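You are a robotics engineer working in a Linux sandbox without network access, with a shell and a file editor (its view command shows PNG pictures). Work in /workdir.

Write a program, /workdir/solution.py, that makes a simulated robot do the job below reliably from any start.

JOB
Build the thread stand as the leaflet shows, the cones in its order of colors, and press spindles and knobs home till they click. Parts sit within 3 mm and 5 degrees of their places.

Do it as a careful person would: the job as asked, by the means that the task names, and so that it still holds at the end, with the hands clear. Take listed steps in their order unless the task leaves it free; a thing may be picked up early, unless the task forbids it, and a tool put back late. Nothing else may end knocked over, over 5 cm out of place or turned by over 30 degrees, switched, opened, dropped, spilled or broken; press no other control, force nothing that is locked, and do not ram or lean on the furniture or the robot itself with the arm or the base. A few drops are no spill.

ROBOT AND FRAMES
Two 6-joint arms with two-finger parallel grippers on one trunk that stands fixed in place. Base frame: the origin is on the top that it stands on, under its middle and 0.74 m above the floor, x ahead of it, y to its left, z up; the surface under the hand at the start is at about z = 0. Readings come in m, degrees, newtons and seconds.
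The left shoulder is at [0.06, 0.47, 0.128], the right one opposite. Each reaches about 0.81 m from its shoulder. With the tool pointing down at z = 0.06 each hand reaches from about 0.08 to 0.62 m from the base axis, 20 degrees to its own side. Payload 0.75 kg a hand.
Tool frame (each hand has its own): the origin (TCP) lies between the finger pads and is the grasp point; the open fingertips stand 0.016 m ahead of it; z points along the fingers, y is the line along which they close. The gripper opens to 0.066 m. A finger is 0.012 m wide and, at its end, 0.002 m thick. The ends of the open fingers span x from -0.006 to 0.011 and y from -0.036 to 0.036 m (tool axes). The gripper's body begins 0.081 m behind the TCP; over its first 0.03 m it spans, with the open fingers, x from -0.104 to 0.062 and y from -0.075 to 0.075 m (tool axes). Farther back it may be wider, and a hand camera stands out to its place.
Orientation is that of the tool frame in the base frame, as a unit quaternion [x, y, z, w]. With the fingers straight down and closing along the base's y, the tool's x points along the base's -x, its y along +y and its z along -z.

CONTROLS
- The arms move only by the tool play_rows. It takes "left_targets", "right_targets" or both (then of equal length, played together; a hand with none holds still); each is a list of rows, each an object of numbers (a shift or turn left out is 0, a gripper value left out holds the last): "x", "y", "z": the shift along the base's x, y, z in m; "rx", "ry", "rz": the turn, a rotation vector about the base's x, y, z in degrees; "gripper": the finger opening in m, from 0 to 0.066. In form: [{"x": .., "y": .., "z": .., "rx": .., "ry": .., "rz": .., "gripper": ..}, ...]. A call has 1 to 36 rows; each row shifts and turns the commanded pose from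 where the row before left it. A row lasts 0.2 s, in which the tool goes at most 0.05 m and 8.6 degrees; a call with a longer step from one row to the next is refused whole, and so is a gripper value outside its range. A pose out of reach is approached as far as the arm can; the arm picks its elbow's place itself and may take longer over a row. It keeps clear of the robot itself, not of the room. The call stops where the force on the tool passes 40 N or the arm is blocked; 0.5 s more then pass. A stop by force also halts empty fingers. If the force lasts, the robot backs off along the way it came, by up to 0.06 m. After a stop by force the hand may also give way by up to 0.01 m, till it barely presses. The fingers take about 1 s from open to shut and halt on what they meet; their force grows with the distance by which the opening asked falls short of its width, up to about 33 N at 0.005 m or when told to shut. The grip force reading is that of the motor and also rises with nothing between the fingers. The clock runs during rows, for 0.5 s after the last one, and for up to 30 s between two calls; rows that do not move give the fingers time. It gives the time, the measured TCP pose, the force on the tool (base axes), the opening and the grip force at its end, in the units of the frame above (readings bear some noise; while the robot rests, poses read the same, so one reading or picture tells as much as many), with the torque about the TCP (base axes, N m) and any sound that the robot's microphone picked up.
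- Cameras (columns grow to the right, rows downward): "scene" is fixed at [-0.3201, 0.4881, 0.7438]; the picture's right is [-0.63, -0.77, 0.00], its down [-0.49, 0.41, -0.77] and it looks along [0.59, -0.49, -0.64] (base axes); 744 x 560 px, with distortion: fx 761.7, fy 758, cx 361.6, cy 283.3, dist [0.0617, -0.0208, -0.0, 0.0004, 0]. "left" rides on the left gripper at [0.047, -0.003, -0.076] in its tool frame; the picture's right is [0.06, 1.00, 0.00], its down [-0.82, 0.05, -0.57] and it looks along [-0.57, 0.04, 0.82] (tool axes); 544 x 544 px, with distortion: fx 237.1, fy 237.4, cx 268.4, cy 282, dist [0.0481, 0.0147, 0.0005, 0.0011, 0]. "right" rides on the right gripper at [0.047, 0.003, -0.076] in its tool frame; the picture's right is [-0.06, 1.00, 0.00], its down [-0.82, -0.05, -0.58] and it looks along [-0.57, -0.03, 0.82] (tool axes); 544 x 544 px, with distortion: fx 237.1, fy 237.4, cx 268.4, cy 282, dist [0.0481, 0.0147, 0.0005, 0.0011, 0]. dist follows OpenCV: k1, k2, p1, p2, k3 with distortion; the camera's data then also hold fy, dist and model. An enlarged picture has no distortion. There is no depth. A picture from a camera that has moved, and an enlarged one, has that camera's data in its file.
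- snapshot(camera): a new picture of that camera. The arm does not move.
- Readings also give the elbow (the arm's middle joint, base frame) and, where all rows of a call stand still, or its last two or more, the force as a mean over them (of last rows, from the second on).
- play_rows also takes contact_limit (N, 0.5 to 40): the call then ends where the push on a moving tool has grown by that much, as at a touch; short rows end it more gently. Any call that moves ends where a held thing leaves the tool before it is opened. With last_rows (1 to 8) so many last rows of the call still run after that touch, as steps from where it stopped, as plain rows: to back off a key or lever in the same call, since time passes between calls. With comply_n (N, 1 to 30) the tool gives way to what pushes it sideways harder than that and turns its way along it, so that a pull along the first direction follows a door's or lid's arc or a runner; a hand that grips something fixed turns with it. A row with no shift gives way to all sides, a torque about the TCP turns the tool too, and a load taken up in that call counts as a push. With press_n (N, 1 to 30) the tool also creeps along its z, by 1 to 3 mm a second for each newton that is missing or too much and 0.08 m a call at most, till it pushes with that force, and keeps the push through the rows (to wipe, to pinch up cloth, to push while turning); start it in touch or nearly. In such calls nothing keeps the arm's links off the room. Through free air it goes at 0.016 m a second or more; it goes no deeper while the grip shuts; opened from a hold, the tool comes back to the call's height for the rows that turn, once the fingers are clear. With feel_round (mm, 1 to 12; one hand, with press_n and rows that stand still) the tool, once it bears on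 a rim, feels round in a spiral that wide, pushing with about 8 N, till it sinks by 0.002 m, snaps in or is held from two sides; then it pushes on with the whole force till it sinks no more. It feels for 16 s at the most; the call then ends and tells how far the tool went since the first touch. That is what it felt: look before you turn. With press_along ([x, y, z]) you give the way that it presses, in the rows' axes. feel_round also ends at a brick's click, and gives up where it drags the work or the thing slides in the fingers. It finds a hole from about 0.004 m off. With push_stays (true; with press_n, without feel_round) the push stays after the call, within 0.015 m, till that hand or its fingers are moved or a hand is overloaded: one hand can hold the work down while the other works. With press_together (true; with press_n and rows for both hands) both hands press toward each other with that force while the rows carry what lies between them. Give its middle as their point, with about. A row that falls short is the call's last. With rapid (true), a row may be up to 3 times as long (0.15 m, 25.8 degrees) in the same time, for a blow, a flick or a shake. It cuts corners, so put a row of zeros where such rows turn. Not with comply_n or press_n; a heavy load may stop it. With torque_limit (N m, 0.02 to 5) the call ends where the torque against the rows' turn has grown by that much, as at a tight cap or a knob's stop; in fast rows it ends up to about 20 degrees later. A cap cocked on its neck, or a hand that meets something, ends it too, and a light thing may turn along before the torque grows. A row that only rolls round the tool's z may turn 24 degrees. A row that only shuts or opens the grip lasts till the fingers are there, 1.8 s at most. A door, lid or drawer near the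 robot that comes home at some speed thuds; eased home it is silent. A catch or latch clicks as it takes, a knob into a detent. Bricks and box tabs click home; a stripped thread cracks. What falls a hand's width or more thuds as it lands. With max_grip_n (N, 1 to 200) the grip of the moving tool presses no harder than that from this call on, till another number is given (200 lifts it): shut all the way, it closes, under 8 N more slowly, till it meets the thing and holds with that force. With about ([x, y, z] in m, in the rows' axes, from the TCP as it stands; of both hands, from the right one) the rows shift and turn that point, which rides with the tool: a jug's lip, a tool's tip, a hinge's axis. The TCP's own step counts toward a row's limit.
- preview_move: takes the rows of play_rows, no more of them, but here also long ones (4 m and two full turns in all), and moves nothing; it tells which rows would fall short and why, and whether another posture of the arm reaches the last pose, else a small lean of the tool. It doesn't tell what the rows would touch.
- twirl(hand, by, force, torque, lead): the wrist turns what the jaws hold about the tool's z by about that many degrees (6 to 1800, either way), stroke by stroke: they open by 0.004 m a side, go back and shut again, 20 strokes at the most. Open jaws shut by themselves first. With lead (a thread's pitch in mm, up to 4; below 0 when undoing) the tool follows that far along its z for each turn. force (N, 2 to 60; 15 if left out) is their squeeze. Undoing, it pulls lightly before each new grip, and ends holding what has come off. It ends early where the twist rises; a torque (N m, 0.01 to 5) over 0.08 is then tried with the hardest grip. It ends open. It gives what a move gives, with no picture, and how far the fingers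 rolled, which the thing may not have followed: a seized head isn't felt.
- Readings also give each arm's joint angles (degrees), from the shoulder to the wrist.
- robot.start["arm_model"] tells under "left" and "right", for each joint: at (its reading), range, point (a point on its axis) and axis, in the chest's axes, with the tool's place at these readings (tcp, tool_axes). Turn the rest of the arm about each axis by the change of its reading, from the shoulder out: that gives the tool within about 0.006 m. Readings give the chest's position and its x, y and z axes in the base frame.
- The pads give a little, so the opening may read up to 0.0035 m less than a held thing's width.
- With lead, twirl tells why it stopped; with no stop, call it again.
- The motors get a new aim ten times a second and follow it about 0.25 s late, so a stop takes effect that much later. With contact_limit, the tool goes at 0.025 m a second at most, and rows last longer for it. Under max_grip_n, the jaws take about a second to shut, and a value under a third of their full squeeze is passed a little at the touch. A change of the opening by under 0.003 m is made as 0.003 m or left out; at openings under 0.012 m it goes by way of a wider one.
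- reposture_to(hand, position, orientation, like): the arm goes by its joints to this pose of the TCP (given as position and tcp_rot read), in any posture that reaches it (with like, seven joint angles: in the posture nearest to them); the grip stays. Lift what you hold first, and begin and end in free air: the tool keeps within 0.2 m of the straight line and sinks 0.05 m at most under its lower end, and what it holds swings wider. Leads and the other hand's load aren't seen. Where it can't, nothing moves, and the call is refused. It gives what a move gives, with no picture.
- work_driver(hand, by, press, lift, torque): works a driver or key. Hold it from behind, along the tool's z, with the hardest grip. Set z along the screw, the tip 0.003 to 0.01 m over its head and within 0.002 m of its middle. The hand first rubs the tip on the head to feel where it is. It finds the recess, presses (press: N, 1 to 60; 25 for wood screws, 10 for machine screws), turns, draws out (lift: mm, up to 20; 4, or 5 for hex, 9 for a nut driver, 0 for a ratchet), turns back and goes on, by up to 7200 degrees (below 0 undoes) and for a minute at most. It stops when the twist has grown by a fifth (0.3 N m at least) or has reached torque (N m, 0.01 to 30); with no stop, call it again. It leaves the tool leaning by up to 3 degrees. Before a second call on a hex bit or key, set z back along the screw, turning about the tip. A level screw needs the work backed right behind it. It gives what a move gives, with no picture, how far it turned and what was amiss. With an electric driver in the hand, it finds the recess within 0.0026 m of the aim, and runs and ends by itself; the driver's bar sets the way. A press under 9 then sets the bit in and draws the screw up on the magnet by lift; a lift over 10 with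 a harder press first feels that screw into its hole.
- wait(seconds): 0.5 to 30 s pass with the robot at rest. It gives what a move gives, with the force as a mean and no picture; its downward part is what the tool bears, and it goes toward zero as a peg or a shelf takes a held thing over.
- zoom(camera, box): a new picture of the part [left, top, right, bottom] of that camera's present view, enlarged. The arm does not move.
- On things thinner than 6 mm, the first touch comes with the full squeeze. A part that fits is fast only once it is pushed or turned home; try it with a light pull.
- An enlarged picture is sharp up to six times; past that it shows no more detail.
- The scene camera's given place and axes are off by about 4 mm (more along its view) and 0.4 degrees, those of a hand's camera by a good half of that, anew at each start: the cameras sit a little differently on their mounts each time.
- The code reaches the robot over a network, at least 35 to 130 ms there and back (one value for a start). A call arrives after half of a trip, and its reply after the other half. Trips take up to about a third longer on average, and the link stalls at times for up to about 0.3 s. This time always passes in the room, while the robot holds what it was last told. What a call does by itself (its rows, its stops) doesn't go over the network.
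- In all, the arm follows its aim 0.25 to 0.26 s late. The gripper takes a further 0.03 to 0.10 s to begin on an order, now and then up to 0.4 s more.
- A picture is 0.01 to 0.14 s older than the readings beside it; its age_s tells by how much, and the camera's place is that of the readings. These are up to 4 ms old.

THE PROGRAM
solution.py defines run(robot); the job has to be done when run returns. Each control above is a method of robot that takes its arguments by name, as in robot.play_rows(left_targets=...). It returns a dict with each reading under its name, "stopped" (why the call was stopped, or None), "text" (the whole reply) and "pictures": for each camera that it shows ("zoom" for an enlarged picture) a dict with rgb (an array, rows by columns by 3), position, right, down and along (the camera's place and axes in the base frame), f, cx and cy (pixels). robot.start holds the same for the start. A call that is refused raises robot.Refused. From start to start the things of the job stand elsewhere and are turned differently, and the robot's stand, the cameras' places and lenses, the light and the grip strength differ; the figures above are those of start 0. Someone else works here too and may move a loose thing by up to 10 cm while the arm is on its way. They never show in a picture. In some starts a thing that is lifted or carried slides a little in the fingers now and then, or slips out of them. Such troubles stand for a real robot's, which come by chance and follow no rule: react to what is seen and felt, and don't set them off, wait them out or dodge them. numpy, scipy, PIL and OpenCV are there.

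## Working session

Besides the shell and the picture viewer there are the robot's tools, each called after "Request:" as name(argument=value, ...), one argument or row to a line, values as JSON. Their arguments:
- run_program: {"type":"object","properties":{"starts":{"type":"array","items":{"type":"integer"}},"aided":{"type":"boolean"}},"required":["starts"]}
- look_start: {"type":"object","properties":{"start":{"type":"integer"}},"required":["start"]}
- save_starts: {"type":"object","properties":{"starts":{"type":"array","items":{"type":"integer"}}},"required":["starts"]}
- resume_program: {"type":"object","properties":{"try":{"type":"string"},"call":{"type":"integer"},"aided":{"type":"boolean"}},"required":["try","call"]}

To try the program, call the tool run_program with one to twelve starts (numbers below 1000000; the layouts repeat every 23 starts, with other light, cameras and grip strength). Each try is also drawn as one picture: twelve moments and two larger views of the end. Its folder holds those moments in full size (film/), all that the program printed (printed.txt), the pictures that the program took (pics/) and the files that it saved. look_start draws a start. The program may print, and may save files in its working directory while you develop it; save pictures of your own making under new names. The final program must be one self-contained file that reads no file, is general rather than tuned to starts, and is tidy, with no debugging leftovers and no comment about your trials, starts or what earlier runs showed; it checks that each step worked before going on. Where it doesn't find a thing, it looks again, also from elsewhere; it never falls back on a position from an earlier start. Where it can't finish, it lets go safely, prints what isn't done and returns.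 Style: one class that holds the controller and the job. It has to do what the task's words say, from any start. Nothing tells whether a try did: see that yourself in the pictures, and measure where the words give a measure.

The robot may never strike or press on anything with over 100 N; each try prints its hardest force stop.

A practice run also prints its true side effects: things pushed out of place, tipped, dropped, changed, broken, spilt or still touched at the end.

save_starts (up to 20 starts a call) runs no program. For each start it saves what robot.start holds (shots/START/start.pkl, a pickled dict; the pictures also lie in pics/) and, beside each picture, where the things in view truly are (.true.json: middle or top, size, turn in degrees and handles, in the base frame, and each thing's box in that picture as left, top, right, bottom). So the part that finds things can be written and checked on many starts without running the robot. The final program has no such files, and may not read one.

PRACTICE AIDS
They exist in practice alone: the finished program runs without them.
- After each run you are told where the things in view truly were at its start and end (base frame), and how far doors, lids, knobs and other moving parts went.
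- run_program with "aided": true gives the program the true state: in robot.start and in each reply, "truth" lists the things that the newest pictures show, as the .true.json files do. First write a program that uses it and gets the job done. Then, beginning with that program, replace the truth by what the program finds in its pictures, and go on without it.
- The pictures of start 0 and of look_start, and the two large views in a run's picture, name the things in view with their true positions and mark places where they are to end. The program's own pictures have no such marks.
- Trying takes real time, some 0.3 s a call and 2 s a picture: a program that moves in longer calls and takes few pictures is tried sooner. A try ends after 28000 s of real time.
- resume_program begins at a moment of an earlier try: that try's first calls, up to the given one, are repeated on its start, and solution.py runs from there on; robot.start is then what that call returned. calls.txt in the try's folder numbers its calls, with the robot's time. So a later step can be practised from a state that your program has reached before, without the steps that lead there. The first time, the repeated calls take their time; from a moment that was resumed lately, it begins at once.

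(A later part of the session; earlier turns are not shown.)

```bash
cd /workdir && cat src/75*.py src/80*.py
```

```text
    # ---- Measuring parts

    def close_up(self, hand, balls):
        return self.look(hand, np.concatenate([balls[:, :3] + balls[:, 3:] * way for way in np.r_[np.eye(3), -np.eye(3)]]))

    def measure(self, name, views, spread, pivot=(0, 0, 0), reach=0.004):
        """Fits a thing to the views near where the map has it, and notes the pose; tells whether it was found there."""
        thing = self.things[name]
        fit = fit_pose(views, thing.kind, self.pose(name), spread, (reach, reach / 2, 0.001, 0.0005), pivot, self.screen(name))
        LOG("  measure", name, round(fit.share, 2), fit.count, (carry(fit.pose, pivot) - carry(self.pose(name), pivot)) * 1e3, np.degrees(fit.pose[:2, 2]), np.sqrt(np.diag(fit.cover))[:3] * 1e3)  # dev
        found = fit.share > 0.4 and fit.count > 20
        if found:
            self.note(name, fit.pose, thing.on)
        return found

    def locate(self, hand, name):
        """Measures where a part lies, from close by."""
        kind = self.things[name].kind
        tilt = 0.01 if kind in ("spindle", "post") else 0.003
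        view = self.close_up(hand, self.balls([name]))
        return self.measure(name, [view], (0.004, 0.004, 0.0015, tilt, tilt, 0.03 * (kind == "bar")), GRIP[kind].heights[0] * UP, 0.005)

    def check_hold(self, hand):
        """Measures how the held part sits in the fingers, where it may have slid or swung."""
        name, width = self.held(hand), self.width(hand)
        thing, grip = self.things[name], GRIP[self.things[name].kind]
        pivot, best = carry(inverse(thing.local), TIP - grip.depth * UP), Record(share=0.0)
        if width > 0.3 * grip.width:
            view = self.close_up(hand, self.balls([name]) + (0, 0, 0, 0.008))
            spread = (0.002, 0.0007, 0.003, 0.015, 0.05, 0.02 * (name == "bar"))
            squash = min(1.0, (width + 0.001) / grip.width) if grip.pinch else 1.0
            for swing, sink in sorted(product(np.arange(-8, 9) * 0.07, (0, 0.005, 0.01, -0.004)), key=lambda p: abs(p[0]) + 14 * abs(p[1])):
                T = view.tool @ thing.local @ frame(pivot - sink * UP, turn_y(swing)) @ frame(-pivot)
                fit = fit_pose([view], thing.kind, T, spread, (0.003, 0.0015, 0.0007, 0.0005), pivot, squash=squash)
                if fit.share > best.share + 0.05 and fit.count > 20:
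                    best = fit
                if best.share > (0.65 if abs(swing) < 0.2 else 0.45):
                    break
            if best.share: LOG("  hold", name, round(best.share, 2), best.count, "moved", (inverse(view.tool) @ best.pose - thing.local)[:3, 3] * 1e3, np.degrees((inverse(view.tool) @ best.pose - thing.local)[:3, 2]), "w", round(self.width(hand) * 1e3, 1))  # dev
        if best.share < 0.3:
            thing.lost = True
            raise RuntimeError(f"the {name} is not seen in the fingers")
        thing.local, thing.lost = inverse(view.tool) @ best.pose, False

    def measure_base(self, views, hole):
        """Measures the base afresh, true above all at that hole."""
        at = np.array([HOLE_X[hole], 0, 0])
        if not self.measure("base", views, (0.003, 0.003, 0.002, 0.003, 0.003, 0.01), at):
            self.things["base"].lost = True
            raise RuntimeError("the base is not where it was")
        R = turn_z(yaw_of(self.pose("base")))
        self.note("base", frame(carry(self.pose("base"), at) - R @ at, R))

    def rod_in(self, hole):
        return next((name for name, thing in self.things.items() if thing.kind in ("spindle", "post") and thing.hole == hole), None)

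    def top(self, name):
        """The middle of a turned part's top, in its own frame."""
        return TURNED[self.things[name].kind].outline[-1][0] / 1000 * UP

    def find_mouth(self, hand, hole, wide):
        """Measures the point at which a part enters: the hole's mouth, or the top of the rod in it."""
        rod = self.rod_in(hole)
        mouth = carry(self.pose("base"), (HOLE_X[hole], 0, 0))
        view = self.close_up(hand, self.balls([rod]) + (0, 0, 0, 0.012) if rod else np.array([[*mouth, 0.03]]))
        self.measure_base([wide, view], hole)
        if not rod:
            return carry(self.pose("base"), (HOLE_X[hole], 0, 0))
        self.measure(rod, [view], (0.0004, 0.0004, 0.0005, 0.012, 0.012, 0))
        return carry(self.pose(rod), self.top(rod))

    # ---- Handling parts

    def layout(self):
        return np.array([np.zeros(3) if thing.lost else self.pose(name)[:3, 3] for name, thing in self.things.items() if thing.on not in HANDS])

    def unmoved(self, layout):
        return np.abs(self.layout() - layout).max() < 0.006

    def pick(self, grasp):
        """Takes a part and lifts it; does nothing more once things turn out to have been moved."""
        hand, name, layout = grasp.hand, grasp.name, self.layout()
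        thing, grip, planned = self.things[name], GRIP[self.things[name].kind], self.pose(name)
        LOG("pick", name, hand, "lean %.0f" % np.degrees(np.arccos(-grasp.hold[2, 2])), "cost %.1f" % grasp.total, "stop" if grasp.stop else "")  # dev

        def goal(back):
            if thing.kind == "bar":
                return self.pose(name) @ inverse(grasp.hold) @ frame((0, 0, -back))
            at = grip.heights[0] * UP
            return shifted(grasp.tool @ frame((0, 0, -back)), carry(self.pose(name), at) - carry(planned, at))

        def still_there():
            found = self.locate(hand, name)
            thing.lost = not found
            self.notice([self.look(hand)])
            return found and self.unmoved(layout)

        self.park(HANDS[hand == "left"])
        self.travel(hand, grasp.watch, opening=grip.gape, rest=3)
        if not still_there():
            return
        if np.linalg.norm(goal(grasp.back)[:3, 3] - grasp.watch[:3, 3]) > 0.015:
            self.glide(hand, goal(grasp.back), 0.09, rest=2)
            if not still_there():
                return
        self.settle(hand, goal(grasp.back - 0.004), TIP, 0.0012)
        self.glide(hand, goal(0), 0.04)
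        self.settle(hand, goal(0), TIP, 0.001, 4)
        LOG("  at grasp", self.miss(hand, goal(0), TIP) * 1e3)  # dev
        width = self.pinch(hand, grip.pinch) if grip.pinch else self.grip(hand, 0)
        LOG("  width", width * 1e3, self.state[hand + "_finger_force"])  # dev
        if not -0.005 < width - grip.width < 0.003:
            self.let_go(hand, grip.gape, grasp.back)
            raise RuntimeError(f"the fingers missed the {name}")
        hold = inverse(self.tool(hand)) @ self.pose(name)
        if thing.kind in TURNED:
            hold = hold @ frame(R=turn_z(np.arctan2(-hold[1, 0], hold[1, 1])))
        hold[1, 3] -= carry(hold, (0, 0, carry(inverse(hold), TIP)[2]))[1]
        thing.on, thing.local = hand, hold
        self.glide(hand, shifted(self.tool(hand), 0.04 * UP), 0.04, rest=2)
        self.check_hold(hand)

    def let_go(self, hand, opening, back):
        self.grip(hand, min(opening, OPEN))
        self.glide(hand, self.tool(hand) @ frame((0, 0, -back)), 0.06, rest=1)

    def upright(self, hand, R):
        """The tool axes nearest to R in which the held part stands straight."""
        return turn(np.cross(R @ self.things[self.held(hand)].local[:3, 2], UP)) @ R

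    def set_down(self, hand, pose):
        """Sets the held part down on the table."""
        name = self.held(hand)
        thing, setting = self.things[name], self.setting(hand, name, self.things[name].local, pose)
        LOG("set down", name, pose[:3, 3] * 1e3)  # dev
        if setting.tool is None:
            raise RuntimeError(f"no way to set the {name} down")
        self.travel(hand, shifted(setting.tool, CRUISE * UP), rest=2)
        layout = self.layout()
        self.notice([self.look(hand)])
        self.check_hold(hand)
        setting = self.setting(hand, name, thing.local, pose)
        if setting.tool is not None and self.unmoved(layout):
            self.glide(hand, shifted(setting.tool, 0.008 * UP), 0.07)
            self.glide(hand, shifted(setting.tool, -0.002 * UP), 0.02, touching=True)
            back, at = self.backing(thing.kind, thing.local), self.pose(name)[:3, 3]
            LOG("  down at", at * 1e3)  # dev
            self.note(name, shifted(pose, (at - pose[:3, 3]) * (1, 1, 0)))
            self.let_go(hand, GRIP[thing.kind].width + 0.012, back)

    def alignment(self, hand, hole, R, wide):
        """The tool frame, turned about as R, at which the held part begins to enter, and its points that do."""
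        name, R = self.held(hand), self.upright(hand, R)
        hold = self.things[name].local
        if name != "bar":
            return frame(self.find_mouth(hand, hole, wide) - R @ hold[:3, 3], R), hold[None, :3, 3]
        self.find_mouth(hand, 5 * int(R[:, 0] @ self.pose("base")[:3, 0] < 0), wide)
        tips = np.array([carry(self.pose(rod), self.top(rod)) for rod in map(self.rod_in, (0, 5))])
        along, wanted = R @ hold[:3, 0], unit(tips[1] - tips[0])
        R = turn_z(np.cross(along, wanted)[2] / (along @ wanted)) @ R
        return frame(tips.mean(0) - R @ hold[:3, 3], R), carry(hold, np.outer(HOLE_X[::5], (1, 0, 0)))

    def enter(self, hand, goal, feet):
        """Brings the feet down just past the goal frame; tells whether they went in."""
        trace = []  # dev
        for height in (0.0065, 0.004, 0.002):
            self.steer(hand, shifted(goal, height * UP), feet)
        self.settle(hand, shifted(goal, 0.002 * UP), feet, 0.0007 + 0.0002 * len(feet))
        trace.append(self.miss(hand, goal, feet).ravel() * 1e3)  # dev
        for height, due in ((-0.002, 9), (-0.006, -0.0008), (-0.008, -0.0033)):
            self.steer(hand, shifted(goal, height * UP), feet, touching=True)
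            trace.append(self.miss(hand, goal, feet).ravel() * 1e3)  # dev
            reached = self.miss(hand, goal, feet)[:, 2].mean()
            if not -0.0037 < reached < due:
                break
        LOG("  try", *np.round(trace, 1))  # dev
        return reached < -0.0037

    def mate(self, hand, hole, seating):
        """Brings the held part over its hole or rod, feels it in, lowers it and lets go."""
        name, layout = self.held(hand), self.layout()
        thing, seat = self.things[name], SEAT[self.things[name].kind]
        LOG("mate", name, hole, "cost %.1f" % seating.cost, seating.drop)  # dev
        self.travel(hand, seating.hover, rest=3)
        wide, planned = self.look(hand), thing.local
        self.notice([wide])
        self.check_hold(hand)
        if not self.unmoved(layout) or np.abs(thing.local - planned)[:3, 2:].max(0) @ (1, 12) > 0.12:
            return
        goal, feet = self.alignment(hand, hole, seating.tool[:3, :3], wide)
        self.glide(hand, shifted(goal, 0.009 * UP), 0.04)
        if not any(self.enter(hand, shifted(goal, self.luck.normal(0, doubt * (1 + self.unrest / 2), 3) * (1, 1, 0)), feet) for doubt in (0, 0.0003)):
            self.glide(hand, shifted(goal, HOVER * UP), 0.04)
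            raise RuntimeError(f"the {name} did not go in")
        seated = shifted(goal, (seat.catch + seating.drop - seat.slide) * UP)
        for _ in range(3):
            self.glide(hand, shifted(seated, -0.001 * UP), 0.03, touching=True, rest=1)
            short = self.miss(hand, seated, feet)[:, 2].mean()
            if short < 0.002:
                break
        LOG("  lowered", self.miss(hand, seated, feet).ravel() * 1e3, INFO(self, hand))  # dev
        if name == "bar" and short > 0.006:
            self.glide(hand, shifted(goal, HOVER * UP), 0.02)
            raise RuntimeError("the bar is not on both posts")
        back = self.backing(thing.kind, thing.local)
        self.note(name, shifted(self.seat(thing.kind, hole), seat.catch * UP), "base")
        thing.hole = hole
        self.let_go(hand, GRIP[thing.kind].width + 0.012, back)
        self.check_seat(hand, name)

    def check_seat(self, hand, name):
        thing = self.things[name]
        tilt = 0.01 if thing.kind in ("spindle", "post") else 0.005
        self.measure(name, [self.close_up(hand, self.balls([name]))], (0.001, 0.001, 0.003, tilt, tilt, 0.01 * (name == "bar")))

    def press(self, name):
        """Presses a part home with the tips of the shut fingers, harder and harder till it clicks."""
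        top, stances = carry(self.pose(name), self.top(name)), []
        for hand in HANDS:
            frames = [frame(top - R @ TIP, R) for R in (tool_axes(heading) for heading in np.radians(np.arange(0, 360, 12)))]
            cost, T = self.stance(hand, frames, lambda T: [shifted(T, 0.03 * UP)], 0, [name])
            stances.append((cost + 10 * np.linalg.norm(top - self.arm[hand].shoulder), hand, T))
        cost, hand, T = min(stances, key=lambda stance: stance[0])
        if T is None:
            raise RuntimeError(f"no way to press the {name}")
        LOG("press", name, hand, "cost %.1f" % cost)  # dev
        self.park(HANDS[hand == "left"])
        self.travel(hand, shifted(T, 0.03 * UP), opening=0, rest=3)
        wide = self.look(hand)
        view = self.close_up(hand, self.balls([name]) + (0, 0, 0, 0.01))
        self.measure_base([wide, view], self.things[name].hole)
        self.measure(name, [view], (0.001, 0.001, 0.0015, 0.012, 0.012, 0))
        goal = shifted(T, carry(self.pose(name), self.top(name)) - top)
        top, clicks = carry(goal, TIP), self.clicks
        self.glide(hand, shifted(goal, 0.008 * UP), 0.05)
        self.settle(hand, shifted(goal, 0.003 * UP), TIP, 0.0008)
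        self.steer(hand, shifted(goal, -0.002 * UP), TIP, touching=True)
        for force in (12, 22, 28, 33, 38, 43, 48):
            stopped = self.drive(hand, [self.solve(hand, goal)], rest=1, push=(top, -force * UP))
            LOG("  push", force, self.miss(hand, goal, TIP) * 1e3, INFO(self, hand), self.clicks - clicks)  # dev
            if stopped or self.clicks > clicks or np.linalg.norm(self.miss(hand, goal, TIP)) > 0.008:
                break
        self.drive(hand, [self.solve(hand, goal)], touching=True)
        self.glide(hand, shifted(goal, 0.03 * UP), 0.05, rest=1)
        if self.clicks > clicks:
            self.things[name].home = True
            self.note(name, shifted(self.pose(name), -SEAT[self.things[name].kind].catch * UP), "base")

    # ---- The job

    def candidates(self, kind, hole):
        """The parts that may still go to that hole."""
        return [name for name, thing in self.things.items()
                if thing.kind == kind and thing.hole is None and (kind != "cone" or thing.colour == self.order[hole - 1])]

    def part_at(self, kind, hole):
        return next((name for name, thing in self.things.items() if thing.kind == kind and thing.hole == hole), None)

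    def advance(self, kind, hole):
        """Takes the next step toward having a part of that kind at the hole."""
        hand = next((hand for hand in HANDS if self.held(hand)), None)
        if hand:
            name = self.held(hand)
            seating = self.seating(hand, name, self.things[name].local, hole)
            if seating.cost < np.inf:
                return self.mate(hand, hole, seating)
            raise RuntimeError(f"no way to seat the {name}")
        self.search()
        plans = [self.plan(name, hole) for name in self.candidates(kind, hole) if not self.things[name].lost]
        grasp = min(filter(None, plans), key=lambda grasp: grasp.total, default=None)
        if grasp is None:
            raise RuntimeError(f"no {kind} can be taken")
        self.pick(grasp)
        if grasp.stop and self.held(grasp.hand):
            self.set_down(grasp.hand, grasp.stop.pose)

    def insist(self, step, done, what):
        """Repeats a step till it is done, with other choices after each trouble."""
        self.unrest = 0.0
        for _ in range(12):
            if done():
                CHECKPOINT(self, what)  # dev
                return
            try:
                step()
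            except RuntimeError as trouble:
                LOG("TROUBLE", trouble)  # dev
                self.unrest += 0.7
                self.recover()
        if not done():
            raise RuntimeError(f"could not {what}")

    def recover(self):
        for hand in HANDS:
            name = self.held(hand)
            if name and (self.things[name].lost or self.width(hand) < 0.3 * GRIP[self.things[name].kind].width):
                self.note(name, shifted(self.pose(name), -self.pose(name)[2, 3] * UP))
                self.things[name].lost = True

    def prepare(self):
        self.find_base()
        self.calibrate()
        CHECKPOINT(self, "calibrated")  # dev
        self.survey()
        CHECKPOINT(self, "surveyed")  # dev

    def build(self):
        rising = np.argsort(carry(self.pose("base"), np.outer(HOLE_X, (1, 0, 0)))[:, 1])
        inner, ends = list(rising[1:5]), list(rising[::5])
        for kind, holes in (("spindle", inner), ("pad", inner[::-1]), ("cone", inner), ("post", ends), ("bar", [0]), ("knob", ends[::-1])):
            if kind == STOP_AT: return  # dev
            for hole in holes:
                self.insist(lambda: self.advance(kind, hole), lambda: self.part_at(kind, hole), f"put a {kind} in place")
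            for name in [self.part_at(kind, hole) for hole in holes if SEAT[kind].catch]:
                self.insist(lambda: self.press(name), lambda: self.things[name].home, f"press the {name} home")
```

```bash
cd /workdir && cat exp/dev.py exp/full.py exp/j1.py exp/drop.py exp/p.py tmp/ed.py tmp/off.py tmp/ov.py
```

```text
import pickle, time, os
np.set_printoptions(precision=2,suppress=True,linewidth=200)
def pack(v):
    d={k:x for k,x in vars(v).items() if k in ('camera','f','centre','pose','tool','read_joints')}
    d['png']=cv2.imencode('.png',v.colours.astype(np.uint8))[1].tobytes(); d['free']=cv2.imencode('.png',v.free)[1].tobytes()
    return d
def save_state(s,name):
    d={k:v for k,v in vars(s).items() if k not in('robot',)}
    d['state']={k:v for k,v in s.state.items() if k!='pictures'}
    pickle.dump(d,open(name,'wb'))
def load_state(robot,path):
    s=ThreadStand.__new__(ThreadStand); vars(s).update(pickle.load(open(path,'rb'))); s.robot=robot; s.log=[]
    if not hasattr(s,'things'):
        s.things={name: Record(kind=kind, colour=colour, on=None, local=None, lost=True, hole=None, home=False) for name, kind, colour in THINGS}
        s.note('base',s.base); s.order=None; s.clicks=0; s.luck=np.random.default_rng(0); s.unrest=0
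    return s
def resume(robot,run,name='state.pkl'):
    s=load_state(robot,f'/workdir/runs/{run}/{name}'); s.state=robot.start; s.views=[]
    for h,a in s.arm.items():
        if not hasattr(a,'command'): s.rebase(h)
    return s
def snap(s,cam,points=None,border=0.1):
    v=s.look(cam,points,border); s.views.append(pack(v)); pickle.dump(s.views,open('views.pkl','wb')); return v
def around(p,r,h=0): return [np.add(p,d) for d in ((r,0,0),(-r,0,0),(0,r,0),(0,-r,0),(r,0,h),(-r,0,h),(0,r,h),(0,-r,h))]
def info(s,h): 
    st=s.state
    return f"t{st['t']:.1f} p{s.tool(h)[:3,3]*1e3} F{np.array(st[h+'_ft_force'])} w{st[h+'_grip_width']*1e3:.1f} g{st[h+'_finger_force']} stop={st['stopped']}"
def gauge(s,c):
    b=carry(s.base,(0,-.006,0)); a=np.arctan2(b[1],b[0])-np.arctan2(c[1],c[0])
    return lambda *p: turn_z(a)@np.array(p,float)
def fitpart(v,kind,T,spread,reaches=(0.004,0.002,0.001,0.0005),**k):
    return fit_pose(v if isinstance(v,list) else [v],lambda eye:turned_edges(kind,eye),T,spread,reaches,**k)
def extra(s):
    return [l for l in s.state['text'].split('\n') if not l.startswith(('left','right','chest','t:'))]
STOP_AT=None
DEV=Record(calls=0,t=0,file=None,views={},notes=[])
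def LOG(*a):
    line=f"[{DEV.calls} {DEV.t:.0f}s] "+' '.join(map(str,a))
    if DEV.file: DEV.file.write(line+'\n'); DEV.file.flush()
    elif os.environ.get('V'): print(line)
    if a[0] in('TROUBLE','GONE','HEARD','STOPPED'): DEV.notes.append(line[:150])
def INFO(s,h):
    st=s.state
    return f"F{np.array(st[h+'_ft_force'])} w{st[h+'_grip_width']*1e3:.1f} stop={st['stopped']}"
def CHECKPOINT(s,what):
    if DEV.file and not os.path.exists(f'state_{DEV.calls}.pkl'):
        LOG('checkpoint',what); save_state(s,f'state_{DEV.calls}.pkl'); pickle.dump(DEV.views,open('meta.pkl','wb'))
class Counted:
    def __init__(s,robot): s.r=robot; s.start=robot.start; s.Refused=robot.Refused
    def __getattr__(s,k):
        def call(**kw):
            DEV.calls+=1
            out=getattr(s.r,k)(**kw); DEV.t=out.get('t',DEV.t)
            for l in out['text'].splitlines():
                if l.startswith('heard') and 'snap' not in l: LOG('HEARD',l)
            if out.get('stopped'): LOG('STOPPED',out['stopped'])
            return out
        return call
def start_dev(robot,run=None,call=0):
    DEV.file=open('log.txt','w'); DEV.calls=call; robot=Counted(robot)
    mv=ThreadStand.make_view
    def make_view(s,camera,picture):
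        v=mv(s,camera,picture)
        DEV.views[DEV.calls]=dict({k:x for k,x in vars(v).items() if k in ('camera','f','centre','pose','tool','read_joints')},
            free=cv2.imencode('.png',v.free)[1].tobytes(),things=pickle.dumps(s.things),state={k:x for k,x in s.state.items() if k not in('pictures','truth')})
        return v
    ThreadStand.make_view=make_view
    if run is None: return ThreadStand(robot)
    return resume(robot,run,f'state_{call}.pkl' if os.path.exists(f'/workdir/runs/{run}/state_{call}.pkl') else 'state.pkl')
def finish_dev(s,job):
    import traceback
    t=time.process_time()
    try: job(); msg='finished'
    except RuntimeError as e: msg='GAVE UP: '+str(e)
    except Exception: msg=traceback.format_exc()[-500:]
    LOG(msg); CHECKPOINT(s,'end'); pickle.dump(DEV.views,open('meta.pkl','wb'))
    print('\n'.join(DEV.notes[:8])); print(msg,f'calls {DEV.calls} cpu {time.process_time()-t:.0f}')
def run(robot):
    s=start_dev(robot)
    def job():
        s.prepare(); s.build()
        for h in HANDS: s.park(h)
    finish_dev(s,job)
STOP_AT=None
def run(robot):
    s=start_dev(robot,'035_start0',455)
    finish_dev(s,s.build)
def run(robot):
    run_=os.environ.get('RUN') or RUN_
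    s=start_dev(robot,run_,CALL_)
    data=[]
    rng=np.random.default_rng(SEED)
    class R2:
        def __init__(q,r): q.r=r; q.Refused=r.Refused; q.truth=None
        def __getattr__(q,k):
            def call(**kw):
                out=getattr(q.r,k)(**kw); q.truth=out.get('truth',q.truth); return out
            return call
    s.robot=R2(s.robot)
    def shot(hand,T,tag):
        v=s.outlook(hand,T)
        if v is not None:
            tr=s.robot.snapshot(camera=hand).get('truth')
            data.append(dict(tag=tag,view=pack(v),truth=tr,things=pickle.dumps(s.things)))
            pickle.dump(data,open('drops.pkl','wb'))
    def job():
        for kind,hole in PLAN:
            try:
                plans=[s.plan(n,hole) for n in s.things if s.things[n].kind==kind and not s.things[n].lost and s.things[n].hole is None]
                g=min(filter(None,plans),key=lambda g:g.total); s.pick(g); h=g.hand
                if not s.held(h): continue
                name=g.name
                goal=s.seating(h,name,s.things[name].local,hole).hover if not g.stop else shifted(g.stop.tool,CRUISE*UP)
                play=ThreadStand.play
                def cut(self,hand,rows,**o):
                    k=int(len(rows)*rng.uniform(0.25,0.95))
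                    rows=[dict(r) for r in rows[:k+3]]; rows[k]['gripper']=min(GRIP[kind].width+0.012,OPEN)
                    play(self,hand,rows,**o); s.rebase(hand); raise RuntimeError('cut')
                ThreadStand.play=cut
                try: s.travel(h,goal,rest=3)
                except RuntimeError: pass
                ThreadStand.play=play
                P=s.pose(name); LOG('dropped',name,P[:3,3]*1e3)
                s.note(name,shifted(P,-P[2,3]*UP)); s.things[name].lost=True; s.things[name].hole=-1
                s.glide(h,shifted(s.tool(h),0.02*UP),0.05,rest=15)
                p=s.pose(name)[:3,3]; seen=[]
                for hand,T in s.viewpoints(p,0.27):
                    d=unit((T@s.arm[hand].mount)[:3,3]-p)
                    if all(d@e<0.93 for e in seen) and len(seen)<3:
                        seen.append(d); shot(hand,T,name)
            except RuntimeError as e: LOG('TROUBLE',e)
        for hand in HANDS:
            for x,y,lean in OUTLOOKS: shot(hand,frame((x, SIDE[hand] * y, 0.28), tool_axes(0, np.radians(lean))),'end')
    finish_dev(s,job)
RUN_='037_start24'; SEED=1; CALL_=79
PLAN=[('cone',2),('spindle',3),('spindle',1),('pad',3),('cone',3),('knob',5),('post',0),('spindle',4),('knob',5),('cone',2),('post',5),('bar',0)]
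def sub(f,a,b,n=1):
    f='/workdir/'+f; s=open(f).read(); assert a in s,(f,a); open(f,'w').write(s.replace(a,b,n))
def between(f,a,b,new):
    f='/workdir/'+f; s=open(f).read(); i=s.index(a); j=s.index(b,i) if b else len(s); open(f,'w').write(s[:i]+new+s[j:])
import sys,pickle,glob,json,re,os; sys.path.insert(0,'/workdir/tmp')
import numpy as np
exec(''.join(open(f).read() for f in sorted(glob.glob('/workdir/src/[0-8]*.py'))))
exec(open('/workdir/exp/dev.py').read())
from truth import truth
from mont import mont
np.set_printoptions(precision=2,suppress=True,linewidth=200)
def loadpic(path):
    j=json.load(open(path[:-4]+'.json')); j={k:(np.array(v,float) if isinstance(v,list) else v) for k,v in j.items()}
    j['rgb']=cv2.imread(path)[:,:,::-1].copy(); return j
class Fake:
    Refused=Exception
    def __init__(s,st): s.start=pickle.load(open(f'/workdir/shots/{st%23}/start.pkl','rb'))
def unpack(d):
    rgb=cv2.imdecode(np.frombuffer(d['png'],np.uint8),1)
    v=new_view(rgb); v.rgb=rgb; vars(v).update({k:x for k,x in d.items() if k not in('png','free')})
    v.free&=cv2.imdecode(np.frombuffer(d['free'],np.uint8),0)
    return v
def draw(v,T,edges,im=None,col=(255,0,0)):
    im=v.colours.astype(np.uint8) if im is None else im
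    if isinstance(edges,str): edges=model_edges(edges,carry(inverse(T),v.pose[:3,3]))
    for p in project(v,carry(T,edges[:,:3])):
        if np.abs(p).max()<2000: cv2.circle(im,(int(p[0]*16),int(p[1]*16)),12,col,-1,cv2.LINE_AA,4)
    return im
def views_of(run,name='views.pkl'): return [unpack(d) for d in pickle.load(open(f'/workdir/runs/{run}/{name}','rb'))]
def show(ims,cols,scale=1,out='/workdir/tmp/m.png'):
    ims=[cv2.resize(np.ascontiguousarray(i[:,:,::-1] if i.ndim==3 else np.dstack([i]*3)).astype(np.uint8),None,fx=scale,fy=scale,interpolation=cv2.INTER_AREA if scale<1 else cv2.INTER_CUBIC) for i in ims]
    h=max(i.shape[0] for i in ims); w=max(i.shape[1] for i in ims); rows=-(-len(ims)//cols)
    M=np.zeros((rows*h,cols*w,3),np.uint8)
    for k,i in enumerate(ims):
        cv2.putText(i,str(k),(3,14),0,0.5,(0,255,255),1); M[k//cols*h:k//cols*h+i.shape[0],k%cols*w:k%cols*w+i.shape[1]]=i
    cv2.imwrite(out,M)
def RUN(i): return f"{'026' if i<12 else '027'}_start{i}"
def state_of(run,name='state.pkl'):
    return load_state(None,f'/workdir/runs/{run}/{name}')
def truth_in(s,i):
    tr=truth(i%23); c=[t for t in tr if 'base' in t['name']][0]['centre']
    b=carry(s.pose('base'),(0,-.006,0)); a=np.arctan2(b[1],b[0])-np.arctan2(c[1],c[0])
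    out=[]
    for t in tr:
        k={'thread stand base':'base','felt pad':'pad','embroidery cone':'cone','thread guide bar':'bar','guide post':'post','spindle':'spindle','post knob':'knob','parts block':'rack'}.get(t['name'],t['name'])
        p=turn_z(a)@t['centre']; p[2]=t['foot_top_z'][0]
        out.append((k,frame(p,turn_z(np.radians(t['yaw'])+a))))
    return out
def run_view(run,call):
    M=pickle.load(open(f'/workdir/runs/{run}/meta.pkl','rb')); m=M[call]
    files=sorted(glob.glob(f'/workdir/runs/{run}/pics/*_zoom.png'),key=lambda f:int(os.path.basename(f).split('_')[0]))
    files=files[-len(M):]
    rgb=cv2.imread(files[list(M).index(call)])[:,:,::-1].copy()
    v=new_view(rgb); v.rgb=rgb; vars(v).update({k:x for k,x in m.items() if k not in('free','things')})
    v.free&=cv2.imdecode(np.frombuffer(m['free'],np.uint8),0); v.things=pickle.loads(m['things'])
    return v
def state_at(run,call):
    v=run_view(run,call); f=sorted(glob.glob(f'/workdir/runs/{run}/state_*.pkl'),key=lambda f:int(f.split('_')[-1][:-4]))[-1]
    s=load_state(None,f); s.things=v.things; s.state=v.state
    return s,v
def overlay(run,call,names=None):
    s,v=state_at(run,call); im=v.rgb.copy()
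    for n,t in s.things.items():
        if t.local is not None and n!='rest' and (names is None or n in names):
            T=s.pose(n); e=model_edges(t.kind,carry(inverse(T),v.pose[:3,3])); e=e[in_sight(v,carry(T,e[:,:3]),s.screen(n))]
            if len(e): draw(v,T,e,im)
    return im
exec(open('/workdir/tmp/off.py').read())
run=sys.argv[1]; calls=[a for a in sys.argv[2:]]
ims=[run_view(run,int(c[:-1])).rgb if c.endswith('r') else overlay(run,int(c)) for c in calls]
n=len(ims); show(ims,min(n,3) if n!=4 else 2,1 if n<=6 else 0.75)
```

```bash
cd /workdir && cat runs/03[5-9]*/log.txt | grep -E "HEARD|STOPPED" | sed 's/^\[[^]]*\] //' | sed 's/[0-9.]\+/N/g' | sort | uniq -c | sort -rn | head -20; grep -n -B6 -A6 "left the tool" runs/037_start25/log.txt | tail -40; ls runs/039_start24 | head -30; cat tmp/stat.py
```

```text
     24 STOPPED stopped in row N (right hand): the held thing left the tool; the commanded pose is now the measured one
      7 HEARD heard: thud
      6 STOPPED stopped in row N (left hand): the held thing left the tool; the commanded pose is now the measured one
110-[265 430s] pick pad 4 right lean 0 cost 1.2 
111-[268 440s]   measure pad 4 0.69 88 [-0.12  1.05 -0.62] [-0.   -0.01] [0.03 0.06 0.2 ]
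112-[271 443s]   measure pad 4 0.69 87 [0.12 0.05 0.11] [ 0.02 -0.02] [0.03 0.05 0.12]
113-[274 446s]   at grasp [-0.32 -0.56  0.27]
114:[275 447s] STOPPED stopped in row 1 (right hand): the held thing left the tool; the commanded pose is now the measured one
115-[277 450s]   pinch 43.7 0.4
116-[277 450s]   width 43.7 0.4
117-[279 452s]   hold pad 4 0.54 60 moved [-0.55  0.82 -0.47] [-0.38 -0.    0.  ] w 43.7
118-[279 452s] mate pad 4 2 cost 1.2 0
119-[282 459s]   hold pad 4 0.54 59 moved [-0.06  0.04 -0.02] [ 0.08 -0.15 -0.  ] w 43.7
120-[283 459s]   measure base 0.72 153 [-0.61 -0.14 -0.16] [0.02 0.05] [0.08 0.04 0.19]
--
124-[294 475s]   measure pad 4 0.71 73 [-0.14 -0.    0.3 ] [-0.1   0.13] [0.05 0.05 0.12]
125-[294 475s] checkpoint put a pad in place
126-[294 475s] pick pad 3 right lean 0 cost 0.5 
127-[296 482s]   measure pad 3 0.62 79 [ 0.82  0.37 -0.71] [0.01 0.01] [0.05 0.04 0.19]
128-[299 484s]   measure pad 3 0.47 59 [-0.09  0.26  0.29] [0.05 0.05] [0.05 0.04 0.15]
129-[302 487s]   at grasp [ 0.26 -0.01  0.49]
130:[303 488s] STOPPED stopped in row 1 (right hand): the held thing left the tool; the commanded pose is now the measured one
131-[305 491s]   pinch 44.4 1.6
132-[305 491s]   width 44.4 1.6
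133-[307 493s]   hold pad 3 0.49 56 moved [-0.22  0.92  1.06] [ 1.24 -0.14  0.01] w 44.4
134-[307 493s] mate pad 3 3 cost 0.6 0
135-[310 499s]   hold pad 3 0.54 62 moved [ 0.07 -0.1  -0.1 ] [-0.23  0.26 -0.01] w 44.4
136-[311 499s]   measure base 0.76 148 [ 0.3  -0.38 -0.28] [-0.   -0.03] [0.06 0.04 0.17]
--
176-[394 620s]   measure blue cone 0.96 202 [-0.86 -0.28  0.8 ] [-0.04 -0.03] [0.06 0.06 0.11]
177-[397 622s]   measure blue cone 0.96 203 [0.07 0.09 0.12] [-0.01 -0.01] [0.05 0.05 0.09]
178-[402 628s]   at grasp [-0.31  0.12 -0.05]
179-[403 629s]   width 35.5 32.6
180-[405 632s]   hold blue cone 0.89 160 moved [-2.58  0.94  0.26] [ 0.45  0.04 -0.16] w 35.5
181-[405 632s] mate blue cone 3 cost 0.4 0
182:[406 634s] STOPPED stopped in row 7 (left hand): the held thing left the tool; the commanded pose is now the measured one
183:[406 634s] TROUBLE the left hand did not get there (stopped in row 7 (left hand): the held thing left the tool; the commanded pose is now the measured one)
184-[481 781s] TROUBLE no cone can be taken
185-[557 933s] TROUBLE no cone can be taken
186-[633 1085s] TROUBLE no cone can be taken
187-[709 1236s] TROUBLE no cone can be taken
188-[785 1388s] TROUBLE no cone can be taken
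189-[861 1540s] TROUBLE no cone can be taken
calls.txt
drops.pkl
film
film.png
log.txt
meta.pkl
pics
printed.txt
solution.py
state_341.pkl
import re,sys,glob,numpy as np
np.set_printoptions(precision=1,suppress=True,linewidth=200)
from collections import defaultdict
tries=defaultdict(list); pads=[]; holds=defaultdict(list); low=defaultdict(list); seat=defaultdict(list)
def nums(s): return [float(x) for x in re.findall(r'-?\d+\.?\d*(?:e-?\d+)?',s)]
kind=lambda n: n.split()[1] if 'cone' in n else n.split()[0]
for f in sorted(sum((glob.glob(f'/workdir/runs/{p}*/log.txt') for p in sys.argv[1:]),[])):
    cur=None; last=''
    for l in open(f):
        m=re.match(r'\[(\d+) \d+s\] +(.*)',l)
        if not m: continue
        t=m[2]
        if t.startswith('pick'):
            n=re.match(r'pick (.*?) (left|right) lean (\d+)',t); cur=Rec=dict(run=f.split('/')[-2][4:],call=m[1],name=n[1],hand=n[2],lean=int(n[3]),tries=[],holds=[]); tries[kind(n[1])].append(cur)
        elif t.startswith('try'): cur['tries'].append([nums(x) for x in re.findall(r'\[(.*?)\]',t)])
        elif t.startswith('width'): cur['w']=nums(t)
        elif t.startswith('at grasp'): cur['at']=nums(t)
        elif t.startswith('hold'): cur['holds'].append(nums(t.split(cur['name'])[1]) if cur['name'] in t else [0]*9)
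        elif t.startswith('lowered'): cur['low']=nums(t.split('F')[0])[-1]
        elif t.startswith('measure') and last.startswith('lowered'): cur['seat']=nums(t.split(cur['name'])[1])[:5]
        last=t
for k,v in tries.items():
    v=[c for c in v if c['tries']]
    print(k,len(v),'tries',[f"{len(c['tries'])}@{c['lean']}" for c in v if len(c['tries'])>1],'short',[round(c['low'],1) for c in v if c.get('low',0)>2])
    e=np.array([np.hypot(*(np.array(t[1])[:2])) for c in v for t in c['tries']]); print('   contact err pct50,90,max',np.percentile(e,[50,90,100]))
    print('   hold shares',np.sort([h[0] for c in v for h in c['holds']])[:10]*100,' seat shares',np.sort([c['seat'][0] for c in v if 'seat' in c])[:6]*100, 'z',np.percentile([c['seat'][4] for c in v if 'seat' in c],[0,10,50,90,100]))
for c in tries['pad']:
    if 'w' in c: print(c['run'],c['call'],c['hand'][0],c['lean'],np.array(c['w']),'at z',c['at'][2],'swing',[h[5] for h in c['holds']],'w',[h[-1] for h in c['holds']])
```

```bash
cd /workdir && tail -50 runs/037_start27/log.txt | cut -c1-200 | head -5; grep -n -A22 "mate spindle" runs/037_start27/log.txt | sed -n 1,200p | grep -v steer | cut -c1-220 | tail -75 | head -60; cat runs/039_start24/printed.txt | tail -40 | cut -c1-250
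```

```text
[231 391s]   measure base 0.71 135 [0.02 0.21 0.03] [-0.    0.05] [0.05 0.05 0.24]
[231 391s]   measure spindle 3 0.0 0 [0. 0. 0.] [0. 0.] [1.  1.  1.5]
[237 399s]   push 12 [-1.15  2.05 -6.55] F[-0.9  2.6  1.3] w0.0 stop=None 0
[238 400s]   push 22 [ -1.68   4.98 -13.46] F[-0.4  1.7  2.5] w0.0 stop=None 0
[240 403s] press spindle 3 left cost 4.5
21:[87 177s] mate spindle 4 4 cost 0.0 0
22-[91 186s]   hold spindle 4 0.57 60 moved [-0.01  0.06  0.03] [-0.02 -0.04  0.01] w 10.4
23-[92 186s]   measure base 1.0 178 [0.15 0.13 0.44] [ 0.08 -0.03] [0.09 0.03 0.15]
24-[100 197s]   try [ 0.1 -0.2  2.7] [-0.3  0.  -2.1] [-1.  -0.5 -1.8] [-0.8 -0.2 -8.5]
25-[101 198s]   lowered [-0.34 -0.64  0.52] F[ 1.  -2.8  4.4] w10.4 stop=None
26-[104 201s]   measure spindle 4 0.75 83 [ 0.32  0.02 -0.13] [-0.02  0.13] [0.55 0.21 0.24]
27-[104 201s] checkpoint put a spindle in place
28-[104 201s] pick spindle 1 left lean 30 cost 1.9 
29-[106 210s]   measure spindle 1 0.81 90 [-0.86 -0.23  1.12] [ 0.07 -0.04] [0.28 0.26 0.26]
30-[113 218s]   at grasp [-0.04  0.15 -0.1 ]
31-[114 219s]   width 10.4 32.8
32-[116 222s]   hold spindle 1 0.83 86 moved [ 0.77 -0.9  -0.54] [-0.06  0.36  0.04] w 10.4
33:[116 222s] mate spindle 1 3 cost 0.0 0
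34-[119 229s]   hold spindle 1 0.51 53 moved [0.05 0.32 0.16] [-0.14 -0.21  0.08] w 10.4
35-[120 229s]   measure base 0.87 199 [-0.26  0.19 -0.08] [ 0.07 -0.07] [0.09 0.04 0.16]
36-[127 238s]   try [-0.7  0.4  3.1] [ 0.5  0.3 -0.9] [-1.   0.5 -5.7]
37-[128 240s]   lowered [-0.42 -0.22  0.38] F[-1.1 -1.6  4. ] w10.4 stop=None
38-[131 242s]   measure spindle 1 0.73 82 [ 0.16 -0.48 -0.17] [0.08 0.02] [0.55 0.19 0.25]
39-[131 242s] checkpoint put a spindle in place
40-[131 242s] pick spindle 2 left lean 10 cost 0.5 
41-[133 250s]   measure spindle 2 0.76 88 [-0.47 -0.06  1.54] [-0. -0.] [0.25 0.03 0.38]
42-[137 254s]   at grasp [-0.7   0.41 -1.48]
43-[138 255s]   width 10.4 33.0
44-[140 258s]   hold spindle 2 0.71 67 moved [ 0.63 -0.75  0.23] [-0.17  0.26  0.03] w 10.4
45:[140 258s] mate spindle 2 2 cost 0.0 0
46-[143 264s]   hold spindle 2 0.45 43 moved [0.03 0.2  0.13] [-0.07 -0.15  0.01] w 10.4
47-[144 264s]   measure base 0.82 175 [-0.36 -0.1  -0.3 ] [0.04 0.05] [0.06 0.03 0.15]
48-[150 272s]   try [ 0.4 -0.7  2.5] [ 0.2 -0.5 -0.9] [ 0.6 -0.5 -4.8]
49-[151 274s]   lowered [-0.1  -0.85  0.57] F[-0.3 -0.7  3.7] w10.4 stop=None
50-[154 277s]   measure spindle 2 0.72 86 [ 0.44 -0.03  0.23] [0.16 0.08] [0.46 0.2  0.39]
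51-[154 277s] checkpoint put a spindle in place
52-[154 277s] pick spindle 3 left lean 0 cost 3.6 
53-[156 283s]   measure spindle 3 0.76 94 [-1.72  1.03  1.47] [-0.    0.12] [0.08 0.14 0.42]
54-[161 289s]   at grasp [ 0.2  -0.38  1.08]
55-[162 290s]   width 10.4 33.3
56-[164 292s]   hold spindle 3 0.72 61 moved [ 0.93 -0.29  0.44] [-0.19 -0.05  0.  ] w 10.4
57:[164 292s] mate spindle 3 1 cost 0.0 0
58-[167 300s]   hold spindle 3 0.45 40 moved [-40.53   0.55 -10.21] [29.81 -0.2   8.19] w 10.4
59:[167 300s] mate spindle 3 1 cost 0.2 0
60-[170 307s]   hold spindle 3 0.45 34 moved [-0.02 -0.46  0.01] [-0.05  0.18 -0.03] w 10.4
61-[171 307s]   measure base 0.76 208 [-0.39 -0.25 -0.49] [0.04 0.01] [0.12 0.08 0.23]
62-[180 319s]   try [0.1 0.6 3.3] [ 1.  -0.4 -2.9] [ 0.8 -0.1 -5.5]
63-[182 322s]   lowered [ 4.84 -0.26  1.78] F[-0.5  4.   4.1] w10.4 stop=None
64-[185 326s]   measure spindle 3 0.14 17 [-0.75  0.86 -2.08] [-0.28 -0.06] [0.15 0.48 1.34]
65-[185 326s] checkpoint put a spindle in place
66-[185 326s] press spindle 4 right cost 3.7
67-[189 335s]   measure base 0.92 182 [ 0.68 -0.08  0.24] [-0.04  0.01] [0.06 0.04 0.18]
68-[189 335s]   measure spindle 4 0.77 70 [0.01 0.39 0.06] [-0.12 -0.01] [0.39 0.26 0.69]
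69-[195 343s]   push 12 [0.76 0.15 1.7 ] F[-4.1 -6.6 14.6] w0.0 stop=None 0
70-[196 344s]   push 22 [0.91 0.4  1.58] F[ 2.5  4.3 25.3] w0.0 stop=None 0
71-[197 345s]   push 28 [0.26 0.08 0.67] F[ 0.1 -2.4 30.3] w0.0 stop=None 1
72-[199 348s] checkpoint press the spindle 4 home
73-[199 348s] press spindle 1 right cost 4.3
74-[202 350s]   measure base 0.85 171 [0.14 0.14 0.02] [-0.04  0.05] [0.08 0.03 0.17]
75-[202 350s]   measure spindle 1 0.78 82 [-0.15  0.59  0.28] [-0.16 -0.07] [0.42 0.18 0.54]
76-[206 356s]   push 12 [-0.08 -0.55  1.21] F[-0.2  2.2 16.5] w0.0 stop=None 0
77-[207 356s]   push 22 [-0.29  0.33  0.21] F[ 0.1  2.6 25.2] w0.0 stop=None 1
78-[209 360s] checkpoint press the spindle 1 home
79-[209 360s] press spindle 2 right cost 4.9
80-[212 362s]   measure base 0.83 169 [-0.02 -0.14  0.07] [-0.    0.02] [0.09 0.03 0.17]
[93 181s] HEARD heard: thud
[207 407s] HEARD heard: thud
[256 513s] HEARD heard: thud
[278 556s] HEARD heard: thud
[300 595s] HEARD heard: thud
finished calls 341 cpu 31
```

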